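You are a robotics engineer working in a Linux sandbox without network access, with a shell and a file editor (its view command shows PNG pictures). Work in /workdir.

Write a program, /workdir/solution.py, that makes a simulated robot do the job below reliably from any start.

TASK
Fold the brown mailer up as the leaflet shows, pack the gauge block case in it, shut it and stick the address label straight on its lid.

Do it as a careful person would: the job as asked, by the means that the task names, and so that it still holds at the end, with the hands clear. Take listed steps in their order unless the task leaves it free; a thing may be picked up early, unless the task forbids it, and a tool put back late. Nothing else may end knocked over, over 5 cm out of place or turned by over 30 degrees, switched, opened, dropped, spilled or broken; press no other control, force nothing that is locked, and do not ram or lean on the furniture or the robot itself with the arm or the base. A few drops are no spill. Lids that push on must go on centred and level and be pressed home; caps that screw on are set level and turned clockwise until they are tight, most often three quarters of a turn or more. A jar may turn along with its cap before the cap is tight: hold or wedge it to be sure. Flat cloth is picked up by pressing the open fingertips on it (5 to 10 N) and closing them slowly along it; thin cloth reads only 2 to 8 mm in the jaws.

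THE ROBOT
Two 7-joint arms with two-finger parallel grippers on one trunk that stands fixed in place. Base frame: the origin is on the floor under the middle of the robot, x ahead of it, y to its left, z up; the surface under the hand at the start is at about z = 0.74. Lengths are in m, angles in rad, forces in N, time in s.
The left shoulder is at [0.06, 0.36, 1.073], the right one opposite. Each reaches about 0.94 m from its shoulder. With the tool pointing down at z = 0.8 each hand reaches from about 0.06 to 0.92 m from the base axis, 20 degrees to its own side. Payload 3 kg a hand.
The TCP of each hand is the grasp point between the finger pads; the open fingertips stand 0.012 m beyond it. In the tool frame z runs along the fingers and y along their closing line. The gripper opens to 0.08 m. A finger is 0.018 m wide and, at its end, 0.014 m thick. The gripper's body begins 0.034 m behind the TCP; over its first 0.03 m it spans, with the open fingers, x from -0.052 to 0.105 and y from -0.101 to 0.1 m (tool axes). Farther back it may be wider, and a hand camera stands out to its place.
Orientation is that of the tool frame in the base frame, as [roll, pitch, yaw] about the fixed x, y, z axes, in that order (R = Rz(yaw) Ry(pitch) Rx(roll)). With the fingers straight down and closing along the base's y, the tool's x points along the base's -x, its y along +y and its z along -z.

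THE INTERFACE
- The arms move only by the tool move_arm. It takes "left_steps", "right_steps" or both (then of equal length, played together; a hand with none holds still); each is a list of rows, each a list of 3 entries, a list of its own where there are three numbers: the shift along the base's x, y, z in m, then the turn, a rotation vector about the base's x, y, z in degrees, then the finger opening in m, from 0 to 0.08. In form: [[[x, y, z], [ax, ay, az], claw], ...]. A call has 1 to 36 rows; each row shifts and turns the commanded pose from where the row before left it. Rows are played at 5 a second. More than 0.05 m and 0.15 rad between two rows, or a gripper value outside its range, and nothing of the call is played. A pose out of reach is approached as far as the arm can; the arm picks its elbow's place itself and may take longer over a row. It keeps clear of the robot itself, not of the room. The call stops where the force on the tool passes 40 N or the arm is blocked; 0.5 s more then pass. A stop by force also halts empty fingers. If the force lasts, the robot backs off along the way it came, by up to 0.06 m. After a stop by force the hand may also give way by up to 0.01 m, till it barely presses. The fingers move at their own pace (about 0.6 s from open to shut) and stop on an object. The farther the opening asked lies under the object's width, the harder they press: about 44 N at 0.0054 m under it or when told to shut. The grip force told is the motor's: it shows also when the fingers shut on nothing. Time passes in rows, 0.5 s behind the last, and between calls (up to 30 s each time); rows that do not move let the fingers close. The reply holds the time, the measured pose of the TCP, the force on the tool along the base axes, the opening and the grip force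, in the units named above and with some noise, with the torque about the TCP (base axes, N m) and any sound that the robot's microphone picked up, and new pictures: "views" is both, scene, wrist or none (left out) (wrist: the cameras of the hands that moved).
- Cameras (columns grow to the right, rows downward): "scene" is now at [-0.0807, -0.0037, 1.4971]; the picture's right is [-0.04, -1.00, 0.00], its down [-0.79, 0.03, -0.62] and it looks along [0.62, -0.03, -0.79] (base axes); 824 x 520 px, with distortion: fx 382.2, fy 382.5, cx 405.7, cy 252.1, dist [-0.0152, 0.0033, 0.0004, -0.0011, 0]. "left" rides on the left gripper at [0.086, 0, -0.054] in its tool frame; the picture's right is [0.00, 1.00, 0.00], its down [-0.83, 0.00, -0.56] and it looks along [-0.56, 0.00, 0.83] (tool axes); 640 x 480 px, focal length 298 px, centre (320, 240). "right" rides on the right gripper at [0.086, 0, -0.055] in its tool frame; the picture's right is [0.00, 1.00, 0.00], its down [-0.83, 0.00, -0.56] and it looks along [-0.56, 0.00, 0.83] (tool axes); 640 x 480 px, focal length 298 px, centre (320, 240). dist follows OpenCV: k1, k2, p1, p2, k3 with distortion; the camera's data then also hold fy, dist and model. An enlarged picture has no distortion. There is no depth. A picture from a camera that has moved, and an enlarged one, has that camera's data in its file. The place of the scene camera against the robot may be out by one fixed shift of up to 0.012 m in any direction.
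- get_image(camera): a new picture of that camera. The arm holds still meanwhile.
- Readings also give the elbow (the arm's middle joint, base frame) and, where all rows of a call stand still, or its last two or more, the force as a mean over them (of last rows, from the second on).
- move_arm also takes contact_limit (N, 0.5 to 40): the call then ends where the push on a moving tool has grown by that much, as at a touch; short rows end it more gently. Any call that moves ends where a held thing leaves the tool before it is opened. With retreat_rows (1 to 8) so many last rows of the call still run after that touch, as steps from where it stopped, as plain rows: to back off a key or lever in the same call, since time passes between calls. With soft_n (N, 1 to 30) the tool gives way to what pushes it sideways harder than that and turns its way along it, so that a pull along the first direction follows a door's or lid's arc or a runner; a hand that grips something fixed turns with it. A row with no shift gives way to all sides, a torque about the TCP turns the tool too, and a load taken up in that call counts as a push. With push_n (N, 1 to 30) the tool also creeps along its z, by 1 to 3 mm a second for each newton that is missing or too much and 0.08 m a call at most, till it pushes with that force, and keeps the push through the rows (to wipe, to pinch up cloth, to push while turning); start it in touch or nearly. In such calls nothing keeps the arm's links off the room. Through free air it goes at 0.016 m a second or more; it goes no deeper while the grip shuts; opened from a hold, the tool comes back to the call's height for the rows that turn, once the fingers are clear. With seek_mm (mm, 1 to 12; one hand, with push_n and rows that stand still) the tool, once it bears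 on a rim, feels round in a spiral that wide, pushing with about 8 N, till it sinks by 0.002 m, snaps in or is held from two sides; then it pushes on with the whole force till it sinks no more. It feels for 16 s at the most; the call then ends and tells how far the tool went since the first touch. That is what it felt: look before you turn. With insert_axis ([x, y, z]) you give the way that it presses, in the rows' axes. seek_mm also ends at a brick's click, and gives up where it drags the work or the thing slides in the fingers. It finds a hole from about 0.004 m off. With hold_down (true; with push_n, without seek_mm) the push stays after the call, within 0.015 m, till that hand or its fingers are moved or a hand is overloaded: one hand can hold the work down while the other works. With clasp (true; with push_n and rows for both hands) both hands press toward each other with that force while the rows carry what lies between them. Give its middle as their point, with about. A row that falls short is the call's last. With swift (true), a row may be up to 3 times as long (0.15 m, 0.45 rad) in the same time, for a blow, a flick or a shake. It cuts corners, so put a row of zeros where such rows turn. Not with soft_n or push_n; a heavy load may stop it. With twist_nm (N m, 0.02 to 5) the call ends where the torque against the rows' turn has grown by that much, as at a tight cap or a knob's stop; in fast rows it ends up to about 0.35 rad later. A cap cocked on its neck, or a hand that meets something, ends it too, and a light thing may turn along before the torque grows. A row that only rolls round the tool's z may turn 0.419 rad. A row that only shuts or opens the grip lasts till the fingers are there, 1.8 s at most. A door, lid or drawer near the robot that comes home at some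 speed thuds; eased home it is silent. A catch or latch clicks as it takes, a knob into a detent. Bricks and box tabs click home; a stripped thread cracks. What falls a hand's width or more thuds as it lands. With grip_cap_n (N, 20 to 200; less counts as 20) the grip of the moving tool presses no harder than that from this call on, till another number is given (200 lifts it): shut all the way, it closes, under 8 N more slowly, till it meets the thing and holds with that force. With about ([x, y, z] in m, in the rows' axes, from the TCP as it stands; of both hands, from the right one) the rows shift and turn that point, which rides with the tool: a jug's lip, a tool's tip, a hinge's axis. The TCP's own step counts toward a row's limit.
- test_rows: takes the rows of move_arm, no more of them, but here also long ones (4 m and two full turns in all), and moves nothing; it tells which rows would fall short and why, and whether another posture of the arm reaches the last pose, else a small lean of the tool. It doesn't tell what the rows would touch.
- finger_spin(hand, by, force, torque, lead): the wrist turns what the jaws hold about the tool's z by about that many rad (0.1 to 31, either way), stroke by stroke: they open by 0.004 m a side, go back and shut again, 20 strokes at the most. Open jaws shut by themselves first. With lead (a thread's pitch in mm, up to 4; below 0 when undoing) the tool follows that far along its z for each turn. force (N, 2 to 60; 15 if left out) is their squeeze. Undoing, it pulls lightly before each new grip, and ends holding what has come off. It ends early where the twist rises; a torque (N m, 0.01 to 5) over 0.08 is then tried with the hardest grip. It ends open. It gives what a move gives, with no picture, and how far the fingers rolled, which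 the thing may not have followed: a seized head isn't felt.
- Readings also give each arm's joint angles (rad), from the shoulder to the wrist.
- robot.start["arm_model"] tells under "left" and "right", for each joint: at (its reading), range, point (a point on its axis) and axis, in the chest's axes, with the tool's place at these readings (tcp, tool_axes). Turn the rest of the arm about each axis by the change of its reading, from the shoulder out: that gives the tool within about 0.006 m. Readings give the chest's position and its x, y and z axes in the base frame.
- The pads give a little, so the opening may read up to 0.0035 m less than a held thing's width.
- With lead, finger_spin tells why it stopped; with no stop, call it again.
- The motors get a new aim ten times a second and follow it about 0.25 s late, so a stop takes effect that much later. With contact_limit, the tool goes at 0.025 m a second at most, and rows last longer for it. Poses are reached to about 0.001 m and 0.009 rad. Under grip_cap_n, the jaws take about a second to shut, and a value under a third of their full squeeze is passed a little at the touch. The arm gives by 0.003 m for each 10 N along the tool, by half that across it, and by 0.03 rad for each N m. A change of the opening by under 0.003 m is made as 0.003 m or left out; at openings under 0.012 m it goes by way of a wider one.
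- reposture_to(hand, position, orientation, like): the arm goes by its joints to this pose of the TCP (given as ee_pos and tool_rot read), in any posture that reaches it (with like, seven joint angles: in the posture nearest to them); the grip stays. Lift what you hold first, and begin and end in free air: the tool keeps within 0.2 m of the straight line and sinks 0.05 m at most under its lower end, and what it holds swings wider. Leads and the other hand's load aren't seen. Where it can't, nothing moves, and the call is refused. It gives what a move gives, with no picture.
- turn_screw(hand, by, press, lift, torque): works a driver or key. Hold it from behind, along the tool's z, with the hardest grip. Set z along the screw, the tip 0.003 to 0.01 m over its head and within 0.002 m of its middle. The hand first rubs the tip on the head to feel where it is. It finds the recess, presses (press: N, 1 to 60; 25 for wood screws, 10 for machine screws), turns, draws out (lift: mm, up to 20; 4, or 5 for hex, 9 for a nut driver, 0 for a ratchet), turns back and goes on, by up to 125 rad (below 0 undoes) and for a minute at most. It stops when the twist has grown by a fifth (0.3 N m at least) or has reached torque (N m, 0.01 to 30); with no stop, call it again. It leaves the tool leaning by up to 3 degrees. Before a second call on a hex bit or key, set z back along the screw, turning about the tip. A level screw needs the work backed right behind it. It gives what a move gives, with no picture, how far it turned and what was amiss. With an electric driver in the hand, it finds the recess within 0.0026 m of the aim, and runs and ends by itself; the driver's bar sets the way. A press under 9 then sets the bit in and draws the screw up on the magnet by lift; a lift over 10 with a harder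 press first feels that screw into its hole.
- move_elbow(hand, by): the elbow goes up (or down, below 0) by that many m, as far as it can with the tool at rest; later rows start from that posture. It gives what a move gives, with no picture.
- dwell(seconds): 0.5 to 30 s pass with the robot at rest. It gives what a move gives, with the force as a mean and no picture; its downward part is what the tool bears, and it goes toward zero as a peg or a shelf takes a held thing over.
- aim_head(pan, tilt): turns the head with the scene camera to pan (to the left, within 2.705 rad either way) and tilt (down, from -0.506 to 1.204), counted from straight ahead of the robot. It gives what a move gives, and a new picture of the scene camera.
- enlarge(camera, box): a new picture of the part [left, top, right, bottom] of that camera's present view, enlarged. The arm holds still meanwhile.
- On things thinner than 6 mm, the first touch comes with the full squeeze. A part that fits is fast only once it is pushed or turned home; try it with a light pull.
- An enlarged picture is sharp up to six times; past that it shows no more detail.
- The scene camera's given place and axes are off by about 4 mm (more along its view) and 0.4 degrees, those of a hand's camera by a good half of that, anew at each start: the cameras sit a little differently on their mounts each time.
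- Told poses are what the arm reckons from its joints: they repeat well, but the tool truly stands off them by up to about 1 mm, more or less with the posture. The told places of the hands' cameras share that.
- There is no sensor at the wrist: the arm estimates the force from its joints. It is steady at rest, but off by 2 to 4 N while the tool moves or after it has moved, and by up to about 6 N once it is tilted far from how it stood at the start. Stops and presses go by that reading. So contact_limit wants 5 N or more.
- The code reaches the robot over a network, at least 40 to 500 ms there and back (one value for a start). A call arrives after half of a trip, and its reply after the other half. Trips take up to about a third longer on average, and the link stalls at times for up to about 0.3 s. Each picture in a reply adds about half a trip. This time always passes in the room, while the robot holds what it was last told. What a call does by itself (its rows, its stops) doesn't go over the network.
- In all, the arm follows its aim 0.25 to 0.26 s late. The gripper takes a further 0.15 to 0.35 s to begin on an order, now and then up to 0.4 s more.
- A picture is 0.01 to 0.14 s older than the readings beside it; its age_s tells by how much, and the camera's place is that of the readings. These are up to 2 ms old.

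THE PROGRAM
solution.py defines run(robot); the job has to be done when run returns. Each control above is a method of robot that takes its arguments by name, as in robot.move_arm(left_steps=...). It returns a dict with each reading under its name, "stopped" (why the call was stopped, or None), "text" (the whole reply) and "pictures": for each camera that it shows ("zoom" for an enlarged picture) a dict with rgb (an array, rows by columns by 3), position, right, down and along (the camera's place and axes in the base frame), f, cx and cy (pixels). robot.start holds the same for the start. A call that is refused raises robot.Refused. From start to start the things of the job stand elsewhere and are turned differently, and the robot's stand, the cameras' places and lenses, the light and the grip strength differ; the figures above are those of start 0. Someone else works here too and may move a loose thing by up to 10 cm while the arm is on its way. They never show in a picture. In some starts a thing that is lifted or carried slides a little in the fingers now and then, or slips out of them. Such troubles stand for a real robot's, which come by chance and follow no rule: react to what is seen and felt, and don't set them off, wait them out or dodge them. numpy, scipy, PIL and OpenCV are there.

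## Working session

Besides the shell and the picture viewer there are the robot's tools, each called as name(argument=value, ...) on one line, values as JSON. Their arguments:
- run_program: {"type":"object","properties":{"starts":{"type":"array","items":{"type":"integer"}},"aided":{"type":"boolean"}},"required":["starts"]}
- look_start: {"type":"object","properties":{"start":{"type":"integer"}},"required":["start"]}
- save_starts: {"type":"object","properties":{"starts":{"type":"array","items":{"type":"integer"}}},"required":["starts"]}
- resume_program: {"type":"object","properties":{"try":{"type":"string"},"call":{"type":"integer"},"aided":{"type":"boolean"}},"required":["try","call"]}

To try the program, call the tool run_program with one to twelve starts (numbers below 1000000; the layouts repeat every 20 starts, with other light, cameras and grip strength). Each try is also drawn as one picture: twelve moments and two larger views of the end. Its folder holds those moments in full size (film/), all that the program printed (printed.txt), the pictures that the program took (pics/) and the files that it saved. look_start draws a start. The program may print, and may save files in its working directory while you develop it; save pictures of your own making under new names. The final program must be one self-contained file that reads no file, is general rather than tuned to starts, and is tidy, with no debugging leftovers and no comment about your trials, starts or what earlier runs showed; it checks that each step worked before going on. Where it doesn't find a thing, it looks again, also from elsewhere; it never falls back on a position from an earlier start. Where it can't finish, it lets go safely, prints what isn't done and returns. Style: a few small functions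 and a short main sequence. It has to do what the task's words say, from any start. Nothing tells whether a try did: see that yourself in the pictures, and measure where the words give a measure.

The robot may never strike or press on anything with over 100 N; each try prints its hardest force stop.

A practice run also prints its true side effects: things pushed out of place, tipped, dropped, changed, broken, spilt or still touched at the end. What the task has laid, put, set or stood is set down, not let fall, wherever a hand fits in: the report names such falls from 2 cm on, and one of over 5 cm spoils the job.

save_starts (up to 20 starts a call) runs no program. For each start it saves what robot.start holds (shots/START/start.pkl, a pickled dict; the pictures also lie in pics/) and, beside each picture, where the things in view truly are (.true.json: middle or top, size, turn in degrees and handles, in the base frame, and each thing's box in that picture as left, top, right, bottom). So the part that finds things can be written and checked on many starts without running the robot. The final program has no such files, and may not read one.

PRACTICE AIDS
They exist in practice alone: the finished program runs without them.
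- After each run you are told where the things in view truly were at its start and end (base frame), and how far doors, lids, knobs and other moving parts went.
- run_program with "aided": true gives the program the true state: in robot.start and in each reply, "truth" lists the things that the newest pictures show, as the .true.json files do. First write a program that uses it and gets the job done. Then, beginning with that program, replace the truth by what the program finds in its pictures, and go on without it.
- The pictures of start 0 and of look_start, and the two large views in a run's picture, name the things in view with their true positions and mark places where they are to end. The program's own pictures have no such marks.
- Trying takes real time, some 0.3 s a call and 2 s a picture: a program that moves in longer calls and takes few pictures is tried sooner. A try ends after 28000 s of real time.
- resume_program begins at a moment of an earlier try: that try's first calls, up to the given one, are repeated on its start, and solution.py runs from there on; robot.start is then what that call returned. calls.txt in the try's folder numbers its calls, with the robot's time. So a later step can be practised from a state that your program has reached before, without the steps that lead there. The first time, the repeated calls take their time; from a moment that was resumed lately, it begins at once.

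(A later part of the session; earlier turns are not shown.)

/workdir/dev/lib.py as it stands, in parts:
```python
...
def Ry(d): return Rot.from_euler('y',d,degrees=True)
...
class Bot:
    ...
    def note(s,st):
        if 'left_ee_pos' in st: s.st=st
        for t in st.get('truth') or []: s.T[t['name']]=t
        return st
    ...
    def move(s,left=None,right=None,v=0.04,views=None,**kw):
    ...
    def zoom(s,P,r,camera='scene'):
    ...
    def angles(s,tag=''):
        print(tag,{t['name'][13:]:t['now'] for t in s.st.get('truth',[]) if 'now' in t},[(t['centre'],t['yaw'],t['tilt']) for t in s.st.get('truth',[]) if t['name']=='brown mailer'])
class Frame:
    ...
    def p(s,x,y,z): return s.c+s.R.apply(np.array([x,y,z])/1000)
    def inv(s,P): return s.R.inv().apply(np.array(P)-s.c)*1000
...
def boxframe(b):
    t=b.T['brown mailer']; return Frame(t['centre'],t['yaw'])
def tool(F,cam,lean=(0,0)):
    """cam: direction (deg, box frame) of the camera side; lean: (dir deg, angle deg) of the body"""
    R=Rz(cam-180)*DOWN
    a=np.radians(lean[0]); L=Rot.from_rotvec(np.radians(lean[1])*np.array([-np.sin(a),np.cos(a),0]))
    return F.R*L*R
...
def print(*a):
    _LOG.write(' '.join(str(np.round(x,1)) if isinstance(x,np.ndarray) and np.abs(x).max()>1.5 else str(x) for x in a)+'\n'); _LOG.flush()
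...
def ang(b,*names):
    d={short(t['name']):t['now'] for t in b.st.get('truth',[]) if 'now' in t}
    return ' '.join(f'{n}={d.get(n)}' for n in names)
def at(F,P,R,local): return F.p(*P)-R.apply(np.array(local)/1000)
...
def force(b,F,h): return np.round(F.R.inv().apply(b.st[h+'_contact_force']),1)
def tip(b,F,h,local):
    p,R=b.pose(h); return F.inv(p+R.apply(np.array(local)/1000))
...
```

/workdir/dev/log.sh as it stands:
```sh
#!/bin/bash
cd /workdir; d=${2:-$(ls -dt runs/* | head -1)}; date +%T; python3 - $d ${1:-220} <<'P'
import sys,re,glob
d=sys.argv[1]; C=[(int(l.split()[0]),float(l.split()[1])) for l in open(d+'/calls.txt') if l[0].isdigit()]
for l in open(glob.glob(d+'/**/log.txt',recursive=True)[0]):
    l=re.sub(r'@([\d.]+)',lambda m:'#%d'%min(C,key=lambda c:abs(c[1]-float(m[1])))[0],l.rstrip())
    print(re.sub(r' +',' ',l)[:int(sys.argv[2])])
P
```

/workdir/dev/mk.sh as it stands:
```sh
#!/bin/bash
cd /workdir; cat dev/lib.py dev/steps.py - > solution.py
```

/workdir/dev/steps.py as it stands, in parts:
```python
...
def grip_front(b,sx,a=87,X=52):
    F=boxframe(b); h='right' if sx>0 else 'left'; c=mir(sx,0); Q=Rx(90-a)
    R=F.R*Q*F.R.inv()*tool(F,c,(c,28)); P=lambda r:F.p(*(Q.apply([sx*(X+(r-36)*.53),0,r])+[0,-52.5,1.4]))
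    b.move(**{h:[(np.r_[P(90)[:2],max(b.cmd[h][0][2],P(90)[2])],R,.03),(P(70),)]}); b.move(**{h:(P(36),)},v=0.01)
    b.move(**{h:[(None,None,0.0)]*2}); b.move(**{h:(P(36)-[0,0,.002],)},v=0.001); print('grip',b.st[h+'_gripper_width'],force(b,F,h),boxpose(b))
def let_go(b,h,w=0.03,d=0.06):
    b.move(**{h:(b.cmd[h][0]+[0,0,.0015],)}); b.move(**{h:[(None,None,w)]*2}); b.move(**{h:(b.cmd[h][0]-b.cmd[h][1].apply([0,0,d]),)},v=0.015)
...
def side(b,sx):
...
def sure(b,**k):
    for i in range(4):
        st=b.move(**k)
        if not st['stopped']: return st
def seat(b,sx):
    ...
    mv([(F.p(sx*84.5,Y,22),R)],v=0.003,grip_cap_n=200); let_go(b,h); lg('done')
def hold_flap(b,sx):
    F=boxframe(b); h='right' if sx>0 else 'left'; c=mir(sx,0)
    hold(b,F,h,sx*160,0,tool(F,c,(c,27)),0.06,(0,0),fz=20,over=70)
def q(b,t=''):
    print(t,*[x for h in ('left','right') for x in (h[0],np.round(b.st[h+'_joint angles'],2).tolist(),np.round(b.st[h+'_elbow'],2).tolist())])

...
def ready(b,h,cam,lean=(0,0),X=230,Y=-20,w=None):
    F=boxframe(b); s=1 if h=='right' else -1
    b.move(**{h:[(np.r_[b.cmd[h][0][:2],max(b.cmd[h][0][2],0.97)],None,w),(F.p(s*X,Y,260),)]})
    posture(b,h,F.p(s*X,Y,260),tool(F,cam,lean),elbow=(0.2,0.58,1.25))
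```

```bash
cd /workdir; dev/mk.sh <<'E'
def run(robot):
    b=Bot(robot); z=lambda:(b.zoom(np.array([.38,-.06,.78]),0.17),b.angles())
    z(); F=boxframe(b); b.w['right']=0; b.w['left']=0.024; h='left'; n='L'; sx=-1; Y=-24; R=tool(F,270); mv=lambda way,**k:sure(b,**{h:way},**k)
    def lg(t): print(t,ang(b,'LOW','LWT','LIW'),b.st[h+'_gripper_width'],b.st[h+'_finger_force'],force(b,F,h))
    mv([(F.p(sx*85,Y,25),R)],v=0.003)
    for w in (9.5,9,8.5,8,7.5,7,6):
        mv([(None,None,.016)]*3); mv([(None,None,w/1000)]*3); lg(w)
        b.note(robot.dwell(seconds=1)); lg('  dw')
        mv([(F.p(sx*85,Y,24),R),(F.p(sx*85,Y,25),R)]); lg('  mv')
E
```

```text
(no output)
```

resume_program(try="042_start0", call=144, aided=true)

```text
start 0: the program ran to its end; ended at 382 s after 37 calls; force stops 0; side effects: mailer front is still touched; mailer left side is still touched; mailer left inner is still touched; picture: runs/051_start0/film.png
truly, at the start (base frame, m): brown mailer middle [0.465, -0.039, 0.741], turned -104.0 degrees; gauge block case middle [0.558, -0.265, 0.752], turned -106.0 degrees; brown mailer inside top [0.469, -0.04, 0.743], turned -104.0 degrees; address label middle [0.559, 0.198, 0.815], turned -59.0 degrees; label feeder middle [0.596, 0.221, 0.777], turned -59.0 degrees; brown mailer left inner wall middle [0.506, 0.124, 0.741], turned to 0.0 degrees (shut 90.0, open 0.0); brown mailer right wall top middle [0.43, -0.176, 0.741], turned to 0.0 degrees (shut 90.0, open 0.0); brown mailer right inner wall middle [0.424, -0.202, 0.741], turned to 0.0 degrees (shut 90.0, open 0.0); brown mailer right back ear middle [0.512, -0.162, 0.741], turned to 0.0 degrees (shut 90.0, open 0.0); brown mailer left wall top middle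 [0.499, 0.097, 0.741], turned to 0.0 degrees (shut 90.0, open 0.0); brown mailer right outer wall middle [0.437, -0.149, 0.741], turned to -0.0 degrees (shut 90.0, open 0.0); brown mailer left outer wall middle [0.492, 0.07, 0.741], turned to -0.0 degrees (shut 90.0, open 0.0); small round plug gauge middle [0.48, -0.407, 0.786], turned -90.0 degrees; brown mailer right lid wing middle [0.591, -0.169, 0.741], turned to 0.0 degrees (shut 90.0, open 0.0); brown mailer left back ear middle [0.564, 0.046, 0.741], turned to 0.0 degrees (shut 90.0, open 0.0); brown mailer right front ear middle [0.365, -0.125, 0.741], turned to -0.0 degrees (shut 90.0, open 0.0)
truly, at the end (base frame, m): brown mailer middle [0.372, -0.059, 0.742], turned -90.0 degrees; address label middle [0.506, 0.189, 0.741], turned -58.0 degrees; brown mailer left front ear middle [0.341, 0.025, 0.765], turned to 89.9 degrees (shut 90.0, open 0.0); brown mailer left outer wall middle [0.372, 0.029, 0.766], turned to 90.5 degrees (shut 90.0, open 0.0); brown mailer left inner wall middle [0.372, 0.023, 0.77], turned to 121.0 degrees (shut 90.0, open 0.0); brown mailer left wall top middle [0.372, 0.025, 0.792], turned to 58.4 degrees (shut 90.0, open 0.0); brown mailer right front ear middle [0.342, -0.145, 0.765], turned to 88.9 degrees (shut 90.0, open 0.0); brown mailer front wall middle [0.319, -0.06, 0.766], turned to 88.2 degrees (shut 90.0, open 0.0); brown mailer right outer wall middle [0.373, -0.172, 0.742], turned to 0.3 degrees (shut 90.0, open 0.0); brown mailer right back ear middle [0.406, -0.144, 0.768], turned to 89.8 degrees (shut 90.0, open 0.0); brown mailer back wall middle [0.428, -0.059, 0.766], turned to 82.0 degrees (shut 90.0, open 0.0); brown mailer left lid wing middle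 [0.438, 0.036, 0.842], turned to 0.1 degrees (shut 90.0, open 0.0); brown mailer right inner wall middle [0.373, -0.228, 0.742], turned to 0.5 degrees (shut 90.0, open 0.0); brown mailer lid middle [0.438, -0.059, 0.841], turned to 0.7 degrees (shut 90.0, open 0.0); brown mailer tuck flap middle [0.447, -0.059, 0.912], turned to 0.9 degrees (shut 90.0, open 0.0); label feeder middle [0.595, 0.221, 0.777], turned -59.0 degrees
truly, parts that move: brown mailer left inner wall turns from 90 (shut) to 0 (open) degrees: 0 at the start, 0 to 132.4 on the way, 121 at the end; brown mailer right wall top turns from 90 (shut) to 0 (open) degrees: 0 at the start, 0 to 0 on the way, 0 at the end; brown mailer right inner wall turns from 90 (shut) to 0 (open) degrees: 0 at the start, 0 to 0.6 on the way, 0.5 at the end; brown mailer right back ear turns from 90 (shut) to 0 (open) degrees: 0 at the start, 0 to 89.9 on the way, 89.8 at the end; brown mailer left wall top turns from 90 (shut) to 0 (open) degrees: 0 at the start, 0 to 59.3 on the way, 58.4 at the end; brown mailer right outer wall turns from 90 (shut) to 0 (open) degrees: -0 at the start, -0 to 0.4 on the way, 0.3 at the end; brown mailer left outer wall turns from 90 (shut) to 0 (open) degrees: -0 at the start, -0 to 90.6 on the way, 90.5 at the end; brown mailer right lid wing turns from 90 (shut) to 0 (open) degrees: 0 at the start, 0 to 0 on the way, 0 at the end
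```

```bash
cd /workdir; dev/log.sh 100
```

```text
15:34:44
 BW=81 FW=88 LFE=90 LIW=132 LLW=0 LOW=90 LWT=19 L=1 RBE=90 RFE=89 RIW=1 ROW=0 TF=1 ([0.372, -0.06, 0
STOPPED stopped in row 3 (left hand): the held thing left the tool; the commanded pose is now the
9.5 LOW=90.5 LWT=58.2 LIW=120.1 0.0096 2.8 [-0.9 0.4 0.5]
 dw LOW=90.5 LWT=58.4 LIW=120.0 0.0096 2.7 [-0.8 0.6 0.7]
 mv LOW=90.5 LWT=58.5 LIW=119.8 0.0096 3.2 [-2.8 0.9 -0.4]
STOPPED stopped in row 3 (left hand): the held thing left the tool; the commanded pose is now the
STOPPED stopped in row 2 (left hand): the held thing left the tool; the commanded pose is now the
9 LOW=90.5 LWT=58.1 LIW=120.3 0.0096 5.4 [-3.7 -0.6 1.7]
 dw LOW=90.5 LWT=58.8 LIW=119.9 0.0096 4.1 [-4.1 -0.6 1.8]
 mv LOW=90.5 LWT=59.3 LIW=119.8 0.0092 3.6 [-1.5 -0.6 1.9]
8.5 LOW=90.5 LWT=58.3 LIW=121.1 0.0088 18.7 [-1.8 0.1 1.6]
 dw LOW=90.5 LWT=58.7 LIW=120.7 0.0088 18.4 [-1.8 0. 1.6]
 mv LOW=90.5 LWT=58.9 LIW=120.5 0.0088 18.7 [-2. -0.3 1.7]
8 LOW=90.6 LWT=58.1 LIW=121.3 0.0088 21.2 [-2.2 -0.2 1.1]
 dw LOW=90.5 LWT=58.5 LIW=120.9 0.0088 21.6 [-2.5 0. 0.9]
 mv LOW=90.5 LWT=58.6 LIW=120.7 0.0088 21.4 [-2.3 0.3 1. ]
7.5 LOW=90.5 LWT=58.3 LIW=121.1 0.0088 17.0 [0.5 0.2 1.3]
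 dw LOW=90.5 LWT=58.7 LIW=120.7 0.0088 17.6 [0.6 0.1 1.3]
 mv LOW=90.5 LWT=58.8 LIW=120.6 0.0088 17.0 [0.7 0.2 1.5]
7 LOW=90.6 LWT=57.7 LIW=121.7 0.0088 29.1 [-0.7 0.5 1. ]
 dw LOW=90.5 LWT=58.1 LIW=121.3 0.0088 28.9 [-0.9 0.4 1.1]
 mv LOW=90.5 LWT=58.2 LIW=121.1 0.0088 29.0 [-0.9 0.4 1.1]
6 LOW=90.6 LWT=57.7 LIW=121.6 0.0088 26.9 [-0.4 0.6 1.3]
 dw LOW=90.5 LWT=58.2 LIW=121.2 0.0088 27.3 [-0.3 0.5 1.2]
 mv LOW=90.5 LWT=58.3 LIW=121.0 0.0088 26.7 [-0.6 0.5 1.5]
```

```bash
cd /workdir; dev/mk.sh <<'E'
def run(robot):
    b=Bot(robot); z=lambda:(b.zoom(np.array([.38,-.06,.78]),0.17),b.angles())
    z(); F=boxframe(b); b.w['right']=0; b.w['left']=0.024; h='left'; n='L'; sx=-1; Y=-24; R=tool(F,270); mv=lambda way,**k:sure(b,**{h:way},**k)
    def lg(t): print(t,ang(b,'LOW','LWT','LIW','BW'),b.st[h+'_gripper_width'],b.st[h+'_finger_force'],force(b,F,h),tip(b,F,h,(0,0,12)))
    mv([(F.p(sx*84.8,Y,24),R)],v=0.003)
    mv([(None,None,.016)]*3); mv([(None,None,.009)]*3); lg(9)
    for f in (15,20,24,27,30,30):
        mv([(None,None,.009)]*8,push_n=f); lg(f)
    mv([(None,None,.016)]*3); lg('open')
    mv([(F.p(sx*84.8,Y,90),R)],v=0.01); lg('up')
E
```

```text
(no output)
```

resume_program(try="042_start0", call=144, aided=true)

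```text
start 0: the program ran to its end; ended at 353 s after 15 calls; force stops 0; side effects: mailer front is still touched; picture: runs/052_start0/film.png
truly, at the start (base frame, m): brown mailer middle [0.465, -0.039, 0.741], turned -104.0 degrees; gauge block case middle [0.558, -0.265, 0.752], turned -106.0 degrees; brown mailer inside top [0.469, -0.04, 0.743], turned -104.0 degrees; address label middle [0.559, 0.198, 0.815], turned -59.0 degrees; label feeder middle [0.596, 0.221, 0.777], turned -59.0 degrees; brown mailer left inner wall middle [0.506, 0.124, 0.741], turned to 0.0 degrees (shut 90.0, open 0.0); brown mailer right wall top middle [0.43, -0.176, 0.741], turned to 0.0 degrees (shut 90.0, open 0.0); brown mailer right inner wall middle [0.424, -0.202, 0.741], turned to 0.0 degrees (shut 90.0, open 0.0); brown mailer right back ear middle [0.512, -0.162, 0.741], turned to 0.0 degrees (shut 90.0, open 0.0); brown mailer left wall top middle [0.499, 0.097, 0.741], turned to 0.0 degrees (shut 90.0, open 0.0); brown mailer right outer wall middle [0.437, -0.149, 0.741], turned to -0.0 degrees (shut 90.0, open 0.0); brown mailer left outer wall middle [0.492, 0.07, 0.741], turned to -0.0 degrees (shut 90.0, open 0.0); small round plug gauge middle [0.48, -0.407, 0.786], turned -90.0 degrees; brown mailer right lid wing middle [0.591, -0.169, 0.741], turned to 0.0 degrees (shut 90.0, open 0.0); brown mailer left back ear middle [0.564, 0.046, 0.741], turned to 0.0 degrees (shut 90.0, open 0.0); brown mailer right front ear middle [0.365, -0.125, 0.741], turned to -0.0 degrees (shut 90.0, open 0.0)
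truly, at the end (base frame, m): brown mailer middle [0.373, -0.059, 0.742], turned -90.0 degrees; brown mailer inside top [0.377, -0.059, 0.743], turned -90.0 degrees; address label middle [0.506, 0.189, 0.741], turned -58.0 degrees; brown mailer left inner wall middle [0.372, 0.036, 0.795], turned to 75.0 degrees (shut 90.0, open 0.0); brown mailer right front ear middle [0.342, -0.145, 0.765], turned to 88.9 degrees (shut 90.0, open 0.0); brown mailer front wall middle [0.319, -0.06, 0.766], turned to 88.1 degrees (shut 90.0, open 0.0); brown mailer left front ear middle [0.342, 0.025, 0.766], turned to 89.7 degrees (shut 90.0, open 0.0); brown mailer left wall top middle [0.372, 0.059, 0.785], turned to 34.2 degrees (shut 90.0, open 0.0); brown mailer left outer wall middle [0.372, 0.044, 0.762], turned to 52.2 degrees (shut 90.0, open 0.0); brown mailer right outer wall middle [0.373, -0.172, 0.742], turned to 0.8 degrees (shut 90.0, open 0.0); brown mailer right back ear middle [0.406, -0.144, 0.768], turned to 89.9 degrees (shut 90.0, open 0.0); brown mailer left lid wing middle [0.439, 0.035, 0.842], turned to 0.1 degrees (shut 90.0, open 0.0); brown mailer back wall middle [0.429, -0.059, 0.766], turned to 81.5 degrees (shut 90.0, open 0.0); brown mailer lid middle [0.439, -0.06, 0.841], turned to 0.6 degrees (shut 90.0, open 0.0); brown mailer right inner wall middle [0.373, -0.228, 0.742], turned to 0.6 degrees (shut 90.0, open 0.0); brown mailer tuck flap middle [0.449, -0.06, 0.912], turned to 0.9 degrees (shut 90.0, open 0.0)
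truly, parts that move: brown mailer left inner wall turns from 90 (shut) to 0 (open) degrees: 0 at the start, 0 to 132.4 on the way, 75 at the end; brown mailer right wall top turns from 90 (shut) to 0 (open) degrees: 0 at the start, 0 to 0 on the way, 0 at the end; brown mailer right inner wall turns from 90 (shut) to 0 (open) degrees: 0 at the start, 0 to 0.6 on the way, 0.6 at the end; brown mailer right back ear turns from 90 (shut) to 0 (open) degrees: 0 at the start, 0 to 89.9 on the way, 89.9 at the end; brown mailer left wall top turns from 90 (shut) to 0 (open) degrees: 0 at the start, 0 to 60.7 on the way, 34.2 at the end; brown mailer right outer wall turns from 90 (shut) to 0 (open) degrees: -0 at the start, -0 to 0.8 on the way, 0.8 at the end; brown mailer left outer wall turns from 90 (shut) to 0 (open) degrees: -0 at the start, -0 to 90.6 on the way, 52.2 at the end; brown mailer right lid wing turns from 90 (shut) to 0 (open) degrees: 0 at the start, 0 to 0 on the way, 0 at the end
```

```bash
cd /workdir; dev/log.sh 150
```

```text
15:36:39
 BW=81 FW=88 LFE=90 LIW=132 LLW=0 LOW=90 LWT=19 L=1 RBE=90 RFE=89 RIW=1 ROW=0 TF=1 ([0.372, -0.06, 0.741], -90.0, 0)
STOPPED stopped in row 3 (left hand): the held thing left the tool; the commanded pose is now the
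9 LOW=90.6 LWT=58.0 LIW=121.4 BW=81.8 0.0088 32.8 [-1.6 0. 1.8] [-85.5 -23.8 10.2]
15 LOW=90.5 LWT=58.6 LIW=120.8 BW=81.8 0.0088 32.6 [-4.7 -0.7 13. ] [-85.4 -23.7 10.1]
20 LOW=90.5 LWT=59.1 LIW=120.3 BW=81.8 0.0088 32.4 [-6.9 -1.2 21.1] [-85.2 -23.7 10.1]
24 LOW=90.5 LWT=59.5 LIW=119.9 BW=81.8 0.0088 33.0 [-7.5 -1.2 23.8] [-85. -23.7 10. ]
27 LOW=90.5 LWT=59.9 LIW=119.6 BW=81.8 0.0088 33.4 [-8.2 -1.3 26.7] [-84.9 -23.7 10. ]
30 LOW=90.5 LWT=60.4 LIW=119.1 BW=81.8 0.0088 32.9 [-5.7 -0.9 28.6] [-85. -23.8 10.1]
30 LOW=90.5 LWT=60.7 LIW=118.8 BW=81.8 0.0088 33.2 [-5.7 -0.9 28.9] [-85. -23.6 10.1]
open LOW=90.1 LWT=55.9 LIW=118.1 BW=81.8 0.016 0.7 [-0.3 0. 2.2] [-85.3 -23.7 10.2]
up LOW=52.2 LWT=34.2 LIW=75.0 BW=81.5 0.016 0.1 [-1.5 0.4 -1.2] [-86.2 -24.3 66.9]
```

```bash
cd /workdir; dev/mk.sh <<'E'
def run(robot):
    b=Bot(robot); z=lambda:(b.zoom(np.array([.38,-.06,.78]),0.17),b.angles())
    z(); F=boxframe(b); b.w['right']=0; b.w['left']=0.024; h='left'; n='L'; sx=-1; Y=-24; R=tool(F,270); mv=lambda way,**k:sure(b,**{h:way},**k)
    def lg(t): print(t,ang(b,'LOW','LWT','LIW','BW'),b.st[h+'_gripper_width'],b.st[h+'_finger_force'],force(b,F,h),tip(b,F,h,(0,0,12)),force(b,F,'right'))
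    mv([(F.p(sx*84.8,Y,24),R)],v=0.003)
    mv([(None,None,.016)]*3); mv([(None,None,.012)]*3); lg(12)
    def P(a,z):
        Q=F.R*Ry(-sx*a)*F.R.inv()*R
        return at(F,(sx*84,Y,z+34),Q,(0,0,-34)),Q
    mv([P(0,10)],v=0.001); lg('press')
    for a in range(1,9):
        mv([P(a-k,10) for k in(.75,.5,.25,0)]); lg(a)
    mv([P(0,24)],v=0.002); lg('off')
    mv([(None,None,.016)]*3); lg('open')
    mv([(F.p(sx*84.8,Y,90),R)],v=0.01); lg('up')
E
```

```text
(no output)
```

resume_program(try="042_start0", call=144, aided=true)

```text
start 0: the program ran to its end; ended at 359 s after 19 calls; force stops 0; side effects: mailer front is still touched; picture: runs/053_start0/film.png
truly, at the start (base frame, m): brown mailer middle [0.465, -0.039, 0.741], turned -104.0 degrees; gauge block case middle [0.558, -0.265, 0.752], turned -106.0 degrees; brown mailer inside top [0.469, -0.04, 0.743], turned -104.0 degrees; address label middle [0.559, 0.198, 0.815], turned -59.0 degrees; label feeder middle [0.596, 0.221, 0.777], turned -59.0 degrees; brown mailer left inner wall middle [0.506, 0.124, 0.741], turned to 0.0 degrees (shut 90.0, open 0.0); brown mailer right wall top middle [0.43, -0.176, 0.741], turned to 0.0 degrees (shut 90.0, open 0.0); brown mailer right inner wall middle [0.424, -0.202, 0.741], turned to 0.0 degrees (shut 90.0, open 0.0); brown mailer right back ear middle [0.512, -0.162, 0.741], turned to 0.0 degrees (shut 90.0, open 0.0); brown mailer left wall top middle [0.499, 0.097, 0.741], turned to 0.0 degrees (shut 90.0, open 0.0); brown mailer right outer wall middle [0.437, -0.149, 0.741], turned to -0.0 degrees (shut 90.0, open 0.0); brown mailer left outer wall middle [0.492, 0.07, 0.741], turned to -0.0 degrees (shut 90.0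, open 0.0); small round plug gauge middle [0.48, -0.407, 0.786], turned -90.0 degrees; brown mailer right lid wing middle [0.591, -0.169, 0.741], turned to 0.0 degrees (shut 90.0, open 0.0); brown mailer left back ear middle [0.564, 0.046, 0.741], turned to 0.0 degrees (shut 90.0, open 0.0); brown mailer right front ear middle [0.365, -0.125, 0.741], turned to -0.0 degrees (shut 90.0, open 0.0)
truly, at the end (base frame, m): brown mailer middle [0.373, -0.059, 0.743], turned -90.0 degrees; brown mailer inside top [0.377, -0.059, 0.744], turned -90.0 degrees; address label middle [0.506, 0.189, 0.741], turned -58.0 degrees; brown mailer right front ear middle [0.342, -0.145, 0.765], turned to 88.9 degrees (shut 90.0, open 0.0); brown mailer left inner wall middle [0.372, 0.035, 0.795], turned to 75.0 degrees (shut 90.0, open 0.0); brown mailer front wall middle [0.319, -0.059, 0.767], turned to 88.1 degrees (shut 90.0, open 0.0); brown mailer left wall top middle [0.372, 0.058, 0.787], turned to 40.0 degrees (shut 90.0, open 0.0); brown mailer left front ear middle [0.342, 0.026, 0.768], turned to 89.5 degrees (shut 90.0, open 0.0); brown mailer left outer wall middle [0.372, 0.044, 0.764], turned to 52.4 degrees (shut 90.0, open 0.0); brown mailer right outer wall middle [0.373, -0.172, 0.742], turned to 1.2 degrees (shut 90.0, open 0.0); brown mailer left lid wing middle [0.439, 0.034, 0.845], turned to 0.1 degrees (shut 90.0, open 0.0); brown mailer right back ear middle [0.406, -0.144, 0.768], turned to 89.8 degrees (shut 90.0, open 0.0); brown mailer back wall middle [0.429, -0.059, 0.767], turned to 81.6 degrees (shut 90.0, open 0.0); brown mailer lid middle [0.439, -0.06, 0.842], turned to 0.6 degrees (shut 90.0, open 0.0); brown mailer right inner wall middle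 [0.373, -0.227, 0.742], turned to 0.6 degrees (shut 90.0, open 0.0); brown mailer tuck flap middle [0.448, -0.062, 0.913], turned to 0.9 degrees (shut 90.0, open 0.0)
truly, parts that move: brown mailer left inner wall turns from 90 (shut) to 0 (open) degrees: 0 at the start, 0 to 132.4 on the way, 75 at the end; brown mailer right wall top turns from 90 (shut) to 0 (open) degrees: 0 at the start, 0 to 0 on the way, 0 at the end; brown mailer right inner wall turns from 90 (shut) to 0 (open) degrees: 0 at the start, 0 to 0.6 on the way, 0.6 at the end; brown mailer right back ear turns from 90 (shut) to 0 (open) degrees: 0 at the start, 0 to 89.9 on the way, 89.8 at the end; brown mailer left wall top turns from 90 (shut) to 0 (open) degrees: 0 at the start, 0 to 69.2 on the way, 40 at the end; brown mailer right outer wall turns from 90 (shut) to 0 (open) degrees: -0 at the start, -0 to 1.2 on the way, 1.2 at the end; brown mailer left outer wall turns from 90 (shut) to 0 (open) degrees: -0 at the start, -0 to 90.7 on the way, 52.4 at the end; brown mailer right lid wing turns from 90 (shut) to 0 (open) degrees: 0 at the start, 0 to 0 on the way, 0 at the end
```

```bash
cd /workdir; dev/log.sh 150
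```

```text
15:39:11
 BW=81 FW=88 LFE=90 LIW=132 LLW=0 LOW=90 LWT=19 L=1 RBE=90 RFE=89 RIW=1 ROW=0 TF=1 ([0.372, -0.06, 0.741], -90.0, 0)
STOPPED stopped in row 3 (left hand): the held thing left the tool; the commanded pose is now the
12 LOW=90.5 LWT=54.6 LIW=121.3 BW=81.7 0.0124 1.1 [-0.3 0.3 2.2] [-85.3 -24.2 10.3] [-3.6 0.7 0.2]
press LOW=90.6 LWT=68.9 LIW=109.3 BW=82.0 0.012 0.1 [-8.2 0.3 29. ] [-84.6 -23.3 8.3] [0.3 0.1 0.2]
1 LOW=90.7 LWT=69.0 LIW=109.2 BW=82.1 0.012 0.0 [-10.8 -0.9 31. ] [-85. -23.3 8.3] [ 1.2 -0.3 0.2]
2 LOW=90.7 LWT=69.2 LIW=109.0 BW=82.1 0.0124 1.9 [-10.7 -0.2 28.3] [-85.3 -23.3 8.2] [1.3 0.2 0.2]
3 LOW=90.7 LWT=69.2 LIW=109.0 BW=82.1 0.0124 2.6 [-5.9 -0.3 25.6] [-85.6 -23.2 7.7] [ 1.4 -0.1 0.2]
4 LOW=90.7 LWT=69.2 LIW=109.0 BW=82.1 0.0124 2.8 [-6.7 0.5 26.5] [-85.7 -23.3 7.7] [ 2.2 -0.7 0.3]
5 LOW=90.7 LWT=69.2 LIW=109.0 BW=82.1 0.0128 3.4 [-3.7 0.9 24.4] [-85.8 -23.3 7.7] [1.2 0.1 0.2]
6 LOW=90.7 LWT=69.2 LIW=109.0 BW=82.1 0.0128 3.9 [-3.3 1.7 25.6] [-85.8 -23.3 7.7] [ 1.2 -0. 0.1]
7 LOW=90.7 LWT=69.2 LIW=109.0 BW=82.1 0.0128 5.2 [ 0.4 1. 23. ] [-86. -23.3 7.8] [ 1.1 -0.2 0.1]
8 LOW=90.7 LWT=69.2 LIW=109.0 BW=82.1 0.0128 4.1 [-1. -3.7 24.9] [-85.6 -22.9 7.9] [0.9 0.1 0.2]
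off LOW=90.4 LWT=59.9 LIW=118.0 BW=82.1 0.0104 3.1 [-4.8 0.9 -2.4] [-84.2 -23.5 11.5] [ 1.8 -0.9 1.7]
open LOW=89.6 LWT=57.7 LIW=113.0 BW=82.0 0.016 0.9 [-0.3 0.2 -0.1] [-82.9 -23.4 12.1] [-2.8 0.2 1. ]
up LOW=52.4 LWT=40.0 LIW=75.0 BW=81.6 0.016 0.0 [-1. 0.1 0.1] [-83.7 -24.3 77.8] [-1.8 0.1 2.1]
```

```bash
cd /workdir; dev/mk.sh <<'E'
def run(robot):
    b=Bot(robot); z=lambda:(b.zoom(np.array([.38,-.06,.78]),0.17),b.angles())
    z(); F=boxframe(b); b.w['right']=0; b.w['left']=0.024; h='left'; n='L'; sx=-1; Y=-24; R=tool(F,270); mv=lambda way,**k:sure(b,**{h:way},**k)
    def lg(t): print(t,ang(b,'LOW','LWT','LIW','BW'),b.st[h+'_gripper_width'],b.st[h+'_finger_force'],force(b,F,h),tip(b,F,h,(0,0,12)),force(b,F,'right'))
    mv([(F.p(sx*84.8,Y,24),R)],v=0.003)
    mv([(None,None,.016)]*3); mv([(None,None,.011)]*3); lg(11)
    P=lambda a,z:(F.p(sx*85.5,Y,z),tool(F,270-sx*a))
    mv([P(0,10)],v=0.001); lg('press')
    for a in range(2,19,2):
        mv([P(a-k,10) for k in(1.5,1,.5,0)]); lg(a)
    mv([P(0,24)],v=0.002); lg('off')
    mv([(None,None,.016)]*3); lg('open')
    mv([(F.p(sx*84.8,Y,90),R)],v=0.01); lg('up')
E
```

```text
(no output)
```

resume_program(try="042_start0", call=144, aided=true)

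```text
start 0: the program ran to its end; ended at 361 s after 22 calls; force stops 0; side effects: mailer front is still touched; picture: runs/054_start0/film.png
truly, at the start (base frame, m): brown mailer middle [0.465, -0.039, 0.741], turned -104.0 degrees; gauge block case middle [0.558, -0.265, 0.752], turned -106.0 degrees; brown mailer inside top [0.469, -0.04, 0.743], turned -104.0 degrees; address label middle [0.559, 0.198, 0.815], turned -59.0 degrees; label feeder middle [0.596, 0.221, 0.777], turned -59.0 degrees; brown mailer left inner wall middle [0.506, 0.124, 0.741], turned to 0.0 degrees (shut 90.0, open 0.0); brown mailer right wall top middle [0.43, -0.176, 0.741], turned to 0.0 degrees (shut 90.0, open 0.0); brown mailer right inner wall middle [0.424, -0.202, 0.741], turned to 0.0 degrees (shut 90.0, open 0.0); brown mailer right back ear middle [0.512, -0.162, 0.741], turned to 0.0 degrees (shut 90.0, open 0.0); brown mailer left wall top middle [0.499, 0.097, 0.741], turned to 0.0 degrees (shut 90.0, open 0.0); brown mailer right outer wall middle [0.437, -0.149, 0.741], turned to -0.0 degrees (shut 90.0, open 0.0); brown mailer left outer wall middle [0.492, 0.07, 0.741], turned to -0.0 degrees (shut 90.0, open 0.0); small round plug gauge middle [0.48, -0.407, 0.786], turned -90.0 degrees; brown mailer right lid wing middle [0.591, -0.169, 0.741], turned to 0.0 degrees (shut 90.0, open 0.0); brown mailer left back ear middle [0.564, 0.046, 0.741], turned to 0.0 degrees (shut 90.0, open 0.0); brown mailer right front ear middle [0.365, -0.125, 0.741], turned to -0.0 degrees (shut 90.0, open 0.0)
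truly, at the end (base frame, m): brown mailer middle [0.372, -0.059, 0.743], turned -90.0 degrees; brown mailer inside top [0.376, -0.059, 0.744], turned -90.0 degrees; address label middle [0.506, 0.189, 0.741], turned -58.0 degrees; brown mailer right front ear middle [0.342, -0.144, 0.766], turned to 88.9 degrees (shut 90.0, open 0.0); brown mailer left inner wall middle [0.372, 0.035, 0.793], turned to 75.0 degrees (shut 90.0, open 0.0); brown mailer front wall middle [0.319, -0.059, 0.767], turned to 87.9 degrees (shut 90.0, open 0.0); brown mailer left wall top middle [0.371, 0.059, 0.786], turned to 42.8 degrees (shut 90.0, open 0.0); brown mailer left front ear middle [0.341, 0.026, 0.768], turned to 89.4 degrees (shut 90.0, open 0.0); brown mailer left outer wall middle [0.371, 0.045, 0.763], turned to 52.2 degrees (shut 90.0, open 0.0); brown mailer right outer wall middle [0.373, -0.172, 0.742], turned to 1.0 degrees (shut 90.0, open 0.0); brown mailer left lid wing middle [0.437, 0.035, 0.844], turned to 0.1 degrees (shut 90.0, open 0.0); brown mailer right back ear middle [0.406, -0.144, 0.767], turned to 89.8 degrees (shut 90.0, open 0.0); brown mailer back wall middle [0.428, -0.059, 0.767], turned to 82.6 degrees (shut 90.0, open 0.0); brown mailer lid middle [0.437, -0.059, 0.842], turned to 0.7 degrees (shut 90.0, open 0.0); brown mailer right inner wall middle [0.373, -0.227, 0.742], turned to 0.6 degrees (shut 90.0, open 0.0); brown mailer tuck flap middle [0.445, -0.06, 0.913], turned to 0.9 degrees (shut 90.0, open 0.0)
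truly, parts that move: brown mailer left inner wall turns from 90 (shut) to 0 (open) degrees: 0 at the start, 0 to 132.4 on the way, 75 at the end; brown mailer right wall top turns from 90 (shut) to 0 (open) degrees: 0 at the start, 0 to 0 on the way, 0 at the end; brown mailer right inner wall turns from 90 (shut) to 0 (open) degrees: 0 at the start, 0 to 0.6 on the way, 0.6 at the end; brown mailer right back ear turns from 90 (shut) to 0 (open) degrees: 0 at the start, 0 to 89.9 on the way, 89.8 at the end; brown mailer left wall top turns from 90 (shut) to 0 (open) degrees: 0 at the start, 0 to 75.3 on the way, 42.8 at the end; brown mailer right outer wall turns from 90 (shut) to 0 (open) degrees: -0 at the start, -0 to 1 on the way, 1 at the end; brown mailer left outer wall turns from 90 (shut) to 0 (open) degrees: -0 at the start, -0 to 90.6 on the way, 52.2 at the end; brown mailer right lid wing turns from 90 (shut) to 0 (open) degrees: 0 at the start, 0 to 0 on the way, 0 at the end
```

```bash
cd /workdir; dev/log.sh 150
```

```text
15:41:46
 BW=81 FW=88 LFE=90 LIW=132 LLW=0 LOW=90 LWT=19 L=1 RBE=90 RFE=89 RIW=1 ROW=0 TF=1 ([0.372, -0.06, 0.741], -90.0, 0)
11 LOW=90.6 LWT=53.0 LIW=122.8 BW=81.7 0.0112 5.6 [ 0.8 -0. 1.3] [-85.1 -24.3 10.5] [-5. 0.8 6.7]
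STOPPED stopped in row 2 (left hand): the held thing left the tool; the commanded pose is now the
press LOW=89.7 LWT=69.4 LIW=107.4 BW=81.9 0.012 5.6 [-3.8 -2.6 27.1] [-84.8 -23.5 8. ] [-1. 1.6 -0.3]
2 LOW=89.6 LWT=70.8 LIW=106.1 BW=82.0 0.012 5.0 [-4. 0.3 28.2] [-84.9 -23.4 7.8] [-0.4 1.6 -0.5]
4 LOW=89.6 LWT=70.8 LIW=106.1 BW=82.0 0.0124 7.4 [-4.1 1. 27.9] [-85. -23.4 7.8] [-0.5 1.6 -0.5]
6 LOW=89.6 LWT=70.8 LIW=106.1 BW=82.0 0.0124 14.1 [-3. 1.1 28.5] [-84.9 -23.3 7.8] [-0.5 1.7 -0.5]
8 LOW=89.6 LWT=70.7 LIW=106.7 BW=82.0 0.0128 14.4 [-3.7 0.9 28.4] [-85. -23.3 7.8] [ 0. 2.4 -0.7]
10 LOW=89.7 LWT=70.6 LIW=107.2 BW=82.0 0.0128 15.8 [-4.2 1.6 28.2] [-85.2 -23.3 7.8] [-0.3 2.6 -0.7]
12 LOW=89.8 LWT=70.4 LIW=108.2 BW=82.0 0.0128 16.1 [-6. 1.4 28.4] [-85.3 -23.5 8. ] [-0.3 2.7 -0.7]
14 LOW=89.8 LWT=72.8 LIW=107.4 BW=82.2 0.0128 14.3 [-8.9 0.9 28. ] [-85.7 -23.6 7.9] [ 0.3 3.3 -0.6]
16 LOW=89.8 LWT=74.1 LIW=106.1 BW=82.4 0.0136 16.8 [-7.7 1.9 28. ] [-85.6 -23.6 7.8] [ 0.4 3.7 -0.1]
18 LOW=89.8 LWT=75.3 LIW=105.1 BW=82.6 0.014 22.5 [-7.8 -0.2 25.7] [-85.6 -23.6 7.7] [ 1.2 4.1 -0.7]
STOPPED stopped in row 7 (left hand): the held thing left the tool; the commanded pose is now the
off LOW=89.9 LWT=70.6 LIW=109.6 BW=82.8 0.0088 44.2 [-0.6 1.6 -2.7] [-86.1 -23.5 11.4] [-2. 0. 2.]
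open LOW=89.6 LWT=64.8 LIW=109.2 BW=82.8 0.016 0.6 [-1.3 0.9 0.8] [-85.4 -24.7 11.9] [-2.1 0.2 0.4]
up LOW=52.2 LWT=42.8 LIW=75.0 BW=82.6 0.016 0.1 [-1.4 -0.3 0.5] [-85.5 -24.1 77.9] [-1. 1.6 -0.5]
```

```bash
cd /workdir; dev/mk.sh <<'E'
def run(robot):
    b=Bot(robot); z=lambda:(b.zoom(np.array([.38,-.06,.78]),0.17),b.angles())
    z(); F=boxframe(b); b.w['right']=0; b.w['left']=0.024; h='left'; n='L'; sx=-1; Y=-24; R=tool(F,270); mv=lambda way,**k:sure(b,**{h:way},**k)
    def lg(t): print(t,ang(b,'LOW','LWT','LIW','BW'),b.st[h+'_gripper_width'],b.st[h+'_finger_force'],force(b,F,h),tip(b,F,h,(0,0,12)),force(b,F,'right'))
    mv([(F.p(sx*84.8,Y,24),R)],v=0.003)
    mv([(None,None,.016)]*3); mv([(None,None,.010)]*3); lg(10)
    P=lambda a,z,w=None:(F.p(sx*85.5,Y,z),tool(F,270-sx*a),w)
    mv([P(0,10)],v=0.001); lg('press')
    for i in range(2):
        mv([P(0,10,0)]*5,grip_cap_n=20); lg('cap')
        mv([P(.5,9.8,0),P(1,9.6,0),P(1,9.4,.013),P(.5,9.2,.013),P(0,9,.013),P(0,9.5,.013),P(0,10,.013)]); lg('open moving')
        if 'click' in b.st['text']: break
    mv([P(0,24)],v=0.002); lg('off')
    mv([(None,None,.018)]*3); lg('open')
    mv([(F.p(sx*84.8,Y,90),R)],v=0.01); lg('up')
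E
```

```text
(no output)
```

resume_program(try="042_start0", call=144, aided=true)

```text
start 0: the program ran to its end; ended at 348 s after 13 calls; force stops 0; side effects: mailer front is still touched; picture: runs/055_start0/film.png
truly, at the start (base frame, m): brown mailer middle [0.465, -0.039, 0.741], turned -104.0 degrees; gauge block case middle [0.558, -0.265, 0.752], turned -106.0 degrees; brown mailer inside top [0.469, -0.04, 0.743], turned -104.0 degrees; address label middle [0.559, 0.198, 0.815], turned -59.0 degrees; label feeder middle [0.596, 0.221, 0.777], turned -59.0 degrees; brown mailer left inner wall middle [0.506, 0.124, 0.741], turned to 0.0 degrees (shut 90.0, open 0.0); brown mailer right wall top middle [0.43, -0.176, 0.741], turned to 0.0 degrees (shut 90.0, open 0.0); brown mailer right inner wall middle [0.424, -0.202, 0.741], turned to 0.0 degrees (shut 90.0, open 0.0); brown mailer right back ear middle [0.512, -0.162, 0.741], turned to 0.0 degrees (shut 90.0, open 0.0); brown mailer left wall top middle [0.499, 0.097, 0.741], turned to 0.0 degrees (shut 90.0, open 0.0); brown mailer right outer wall middle [0.437, -0.149, 0.741], turned to -0.0 degrees (shut 90.0, open 0.0); brown mailer left outer wall middle [0.492, 0.07, 0.741], turned to -0.0 degrees (shut 90.0, open 0.0); small round plug gauge middle [0.48, -0.407, 0.786], turned -90.0 degrees; brown mailer right lid wing middle [0.591, -0.169, 0.741], turned to 0.0 degrees (shut 90.0, open 0.0); brown mailer left back ear middle [0.564, 0.046, 0.741], turned to 0.0 degrees (shut 90.0, open 0.0); brown mailer right front ear middle [0.365, -0.125, 0.741], turned to -0.0 degrees (shut 90.0, open 0.0)
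truly, at the end (base frame, m): brown mailer middle [0.372, -0.059, 0.742], turned -90.0 degrees; brown mailer inside top [0.376, -0.059, 0.743], turned -90.0 degrees; address label middle [0.506, 0.189, 0.741], turned -58.0 degrees; brown mailer right front ear middle [0.342, -0.144, 0.765], turned to 88.9 degrees (shut 90.0, open 0.0); brown mailer left wall top middle [0.372, 0.026, 0.791], turned to 83.4 degrees (shut 90.0, open 0.0); brown mailer front wall middle [0.319, -0.059, 0.766], turned to 88.4 degrees (shut 90.0, open 0.0); brown mailer left front ear middle [0.342, 0.026, 0.765], turned to 89.4 degrees (shut 90.0, open 0.0); brown mailer left inner wall middle [0.372, 0.023, 0.767], turned to 95.7 degrees (shut 90.0, open 0.0); brown mailer left outer wall middle [0.372, 0.03, 0.766], turned to 89.4 degrees (shut 90.0, open 0.0); brown mailer left lid wing middle [0.427, 0.036, 0.843], turned to 0.1 degrees (shut 90.0, open 0.0); brown mailer right outer wall middle [0.373, -0.172, 0.742], turned to 0.3 degrees (shut 90.0, open 0.0); brown mailer right back ear middle [0.403, -0.144, 0.766], turned to 89.9 degrees (shut 90.0, open 0.0); brown mailer lid middle [0.428, -0.059, 0.842], turned to 0.6 degrees (shut 90.0, open 0.0); brown mailer back wall middle [0.426, -0.059, 0.766], turned to 88.0 degrees (shut 90.0, open 0.0); brown mailer right inner wall middle [0.373, -0.227, 0.742], turned to 0.6 degrees (shut 90.0, open 0.0); brown mailer tuck flap middle [0.429, -0.059, 0.913], turned to 0.9 degrees (shut 90.0, open 0.0)
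truly, parts that move: brown mailer left inner wall turns from 90 (shut) to 0 (open) degrees: 0 at the start, 0 to 132.4 on the way, 95.7 at the end; brown mailer right wall top turns from 90 (shut) to 0 (open) degrees: 0 at the start, 0 to 0 on the way, 0 at the end; brown mailer right inner wall turns from 90 (shut) to 0 (open) degrees: 0 at the start, 0 to 0.6 on the way, 0.6 at the end; brown mailer right back ear turns from 90 (shut) to 0 (open) degrees: 0 at the start, 0 to 89.9 on the way, 89.9 at the end; brown mailer left wall top turns from 90 (shut) to 0 (open) degrees: 0 at the start, 0 to 83.7 on the way, 83.4 at the end; brown mailer right outer wall turns from 90 (shut) to 0 (open) degrees: -0 at the start, -0 to 0.3 on the way, 0.3 at the end; brown mailer left outer wall turns from 90 (shut) to 0 (open) degrees: -0 at the start, -0 to 90.6 on the way, 89.4 at the end; brown mailer right lid wing turns from 90 (shut) to 0 (open) degrees: 0 at the start, 0 to 0 on the way, 0 at the end
```

```bash
cd /workdir; dev/log.sh 150
```

```text
15:43:38
 BW=81 FW=88 LFE=90 LIW=132 LLW=0 LOW=90 LWT=19 L=1 RBE=90 RFE=89 RIW=1 ROW=0 TF=1 ([0.372, -0.06, 0.741], -90.0, 0)
10 LOW=90.6 LWT=53.8 LIW=122.7 BW=81.7 0.0108 6.8 [0.8 0.3 1.2] [-85.3 -24.1 10.6] [-4.9 0.8 6.8]
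STOPPED stopped in row 7 (left hand): the held thing left the tool; the commanded pose is now the
press LOW=90.1 LWT=70.0 LIW=108.4 BW=81.9 0.0108 7.2 [-8.8 -2.1 31.7] [-85.3 -23.4 8.2] [ 0.2 1.3 -0.4]
cap LOW=90.0 LWT=71.7 LIW=108.4 BW=82.2 0.0092 21.4 [-8.3 -1.1 32.3] [-85.6 -23.3 7.8] [ 0.3 1. -0.2]
 >> heard: click, click
open moving LOW=90.5 LWT=83.7 LIW=96.8 BW=83.1 0.0132 0.1 [-3.2 1.6 26.5] [-83.8 -23.1 6.4] [ 2. -0.2 0.6]
off LOW=89.4 LWT=83.4 LIW=95.7 BW=88.0 0.0132 0.0 [-1.3 -0.9 0.4] [-85.7 -23.2 11.4] [-1.4 0.5 -0.1]
open LOW=89.4 LWT=83.4 LIW=95.7 BW=88.0 0.018 0.2 [-1.4 -0.7 0.2] [-85.7 -23.3 11.2] [-0.6 0. 1.8]
up LOW=89.4 LWT=83.4 LIW=95.7 BW=88.0 0.018 0.0 [-1.9 0.7 0.4] [-84.7 -23.2 77.3] [-0.9 0. 2.5]
```

```bash
cd /workdir; python3 - <<'E'
s=open('dev/steps.py').read()
a=s.index("    mv([(F.p(sx*85,Y,25),R)],v=0.003)"); e=s.index("def hold_flap")
s=s[:a]+'''    P=lambda a,z,w=None:(F.p(sx*85.3,Y,z),tool(F,270-sx*a),w)
    mv([P(0,24)],v=0.003)
    for w in (16,10): mv([(None,None,w/1000)]*3)
    for i in range(3):
        mv([P(0,10)],v=0.001); lg('press')
        if 'click' in b.st['text']: break
        mv([P(0,10,0)]*5,grip_cap_n=20); lg('cap')
        mv([P(a,10,0) for a in(2,4,2,0,-2,0)]); lg('wiggle')
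        mv([P(1,9.6,0),P(1,9.4,.013),P(.5,9.2,.013),P(0,9,.013),P(0,9.5,.013),P(0,10,.013)]); lg('open moving')
        if 'click' in b.st['text']: break
    mv([P(0,21)],v=0.003); mv([P(0,10)],v=0.002); lg('again')
    mv([P(0,24)],v=0.003,grip_cap_n=200); mv([P(0,24,.02)]*2);mv([P(0,90)],v=.015); lg('done')
'''+s[e:]
open('dev/steps.py','w').write(s)
E
dev/mk.sh <<'E'
def run(robot):
    b=Bot(robot); z=lambda:(b.zoom(np.array([.38,-.06,.78]),0.17),b.angles())
    z(); F=boxframe(b); b.w['right']=0; b.w['left']=0.024
    seat(b,-1); b.move(left=(F.p(-200,-24,120),)); let_go(b,'right'); q(b)
    ready(b,'left',180,(180,28)); ready(b,'right',270); q(b); z()
    grip_front(b,-1,88); side(b,1); b.move(right=(F.p(200,-24,120),)); let_go(b,'left'); q(b)
    ready(b,'left',180); ready(b,'right',0); z()
E
```

```text
(no output)
```

resume_program(try="042_start0", call=144, aided=true)

```text
start 0: the program ran to its end; ended at 478 s after 77 calls; force stops 0; side effects: none; picture: runs/056_start0/film.png
truly, at the start (base frame, m): brown mailer middle [0.465, -0.039, 0.741], turned -104.0 degrees; gauge block case middle [0.558, -0.265, 0.752], turned -106.0 degrees; brown mailer inside top [0.469, -0.04, 0.743], turned -104.0 degrees; address label middle [0.559, 0.198, 0.815], turned -59.0 degrees; label feeder middle [0.596, 0.221, 0.777], turned -59.0 degrees; brown mailer left inner wall middle [0.506, 0.124, 0.741], turned to 0.0 degrees (shut 90.0, open 0.0); brown mailer right wall top middle [0.43, -0.176, 0.741], turned to 0.0 degrees (shut 90.0, open 0.0); brown mailer right inner wall middle [0.424, -0.202, 0.741], turned to 0.0 degrees (shut 90.0, open 0.0); brown mailer right back ear middle [0.512, -0.162, 0.741], turned to 0.0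 degrees (shut 90.0, open 0.0); brown mailer left wall top middle [0.499, 0.097, 0.741], turned to 0.0 degrees (shut 90.0, open 0.0); brown mailer right outer wall middle [0.437, -0.149, 0.741], turned to -0.0 degrees (shut 90.0, open 0.0); brown mailer left outer wall middle [0.492, 0.07, 0.741], turned to -0.0 degrees (shut 90.0, open 0.0); small round plug gauge middle [0.48, -0.407, 0.786], turned -90.0 degrees; brown mailer right lid wing middle [0.591, -0.169, 0.741], turned to 0.0 degrees (shut 90.0, open 0.0); brown mailer left back ear middle [0.564, 0.046, 0.741], turned to 0.0 degrees (shut 90.0, open 0.0); brown mailer right front ear middle [0.365, -0.125, 0.741], turned to -0.0 degrees (shut 90.0, open 0.0)
truly, at the end (base frame, m): brown mailer middle [0.371, -0.061, 0.741], turned -90.0 degrees; gauge block case middle [0.552, -0.295, 0.752], turned -99.0 degrees; brown mailer inside top [0.375, -0.061, 0.743], turned -90.0 degrees; address label middle [0.506, 0.189, 0.741], turned -58.0 degrees; brown mailer right lid wing middle [0.423, -0.155, 0.843], turned to 0.5 degrees (shut 90.0, open 0.0); brown mailer left lid wing middle [0.424, 0.034, 0.843], turned to 0.1 degrees (shut 90.0, open 0.0); square plug gauge middle [0.424, -0.407, 0.786], turned -90.0 degrees; brown mailer left wall top middle [0.371, 0.025, 0.791], turned to 86.0 degrees (shut 90.0, open 0.0); brown mailer right wall top middle [0.37, -0.146, 0.791], turned to 88.8 degrees (shut 90.0, open 0.0); brown mailer tuck flap middle [0.424, -0.061, 0.913], turned to 0.9 degrees (shut 90.0, open 0.0); small round plug gauge middle [0.48, -0.407, 0.786], turned -90.0 degrees; brown mailer left outer wall middle [0.371, 0.028, 0.766], turned to 89.4 degrees (shut 90.0, open 0.0);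 brown mailer right outer wall middle [0.37, -0.149, 0.766], turned to 89.4 degrees (shut 90.0, open 0.0); brown mailer left front ear middle [0.341, 0.025, 0.765], turned to 89.4 degrees (shut 90.0, open 0.0); brown mailer left inner wall middle [0.371, 0.021, 0.767], turned to 93.1 degrees (shut 90.0, open 0.0); brown mailer right front ear middle [0.34, -0.146, 0.765], turned to 89.4 degrees (shut 90.0, open 0.0)
truly, parts that move: brown mailer left inner wall turns from 90 (shut) to 0 (open) degrees: 0 at the start, 0 to 132.4 on the way, 93.1 at the end; brown mailer right wall top turns from 90 (shut) to 0 (open) degrees: 0 at the start, -0.6 to 88.8 on the way, 88.8 at the end; brown mailer right inner wall turns from 90 (shut) to 0 (open) degrees: 0 at the start, 0 to 138.1 on the way, 90.4 at the end; brown mailer right back ear turns from 90 (shut) to 0 (open) degrees: 0 at the start, 0 to 90.3 on the way, 89.4 at the end; brown mailer left wall top turns from 90 (shut) to 0 (open) degrees: 0 at the start, 0 to 87.8 on the way, 86 at the end; brown mailer right outer wall turns from 90 (shut) to 0 (open) degrees: -0 at the start, -0.1 to 90.7 on the way, 89.4 at the end; brown mailer left outer wall turns from 90 (shut) to 0 (open) degrees: -0 at the start, -0 to 90.6 on the way, 89.4 at the end; brown mailer right lid wing turns from 90 (shut) to 0 (open) degrees: 0 at the start, 0 to 0.5 on the way, 0.5 at the end
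```

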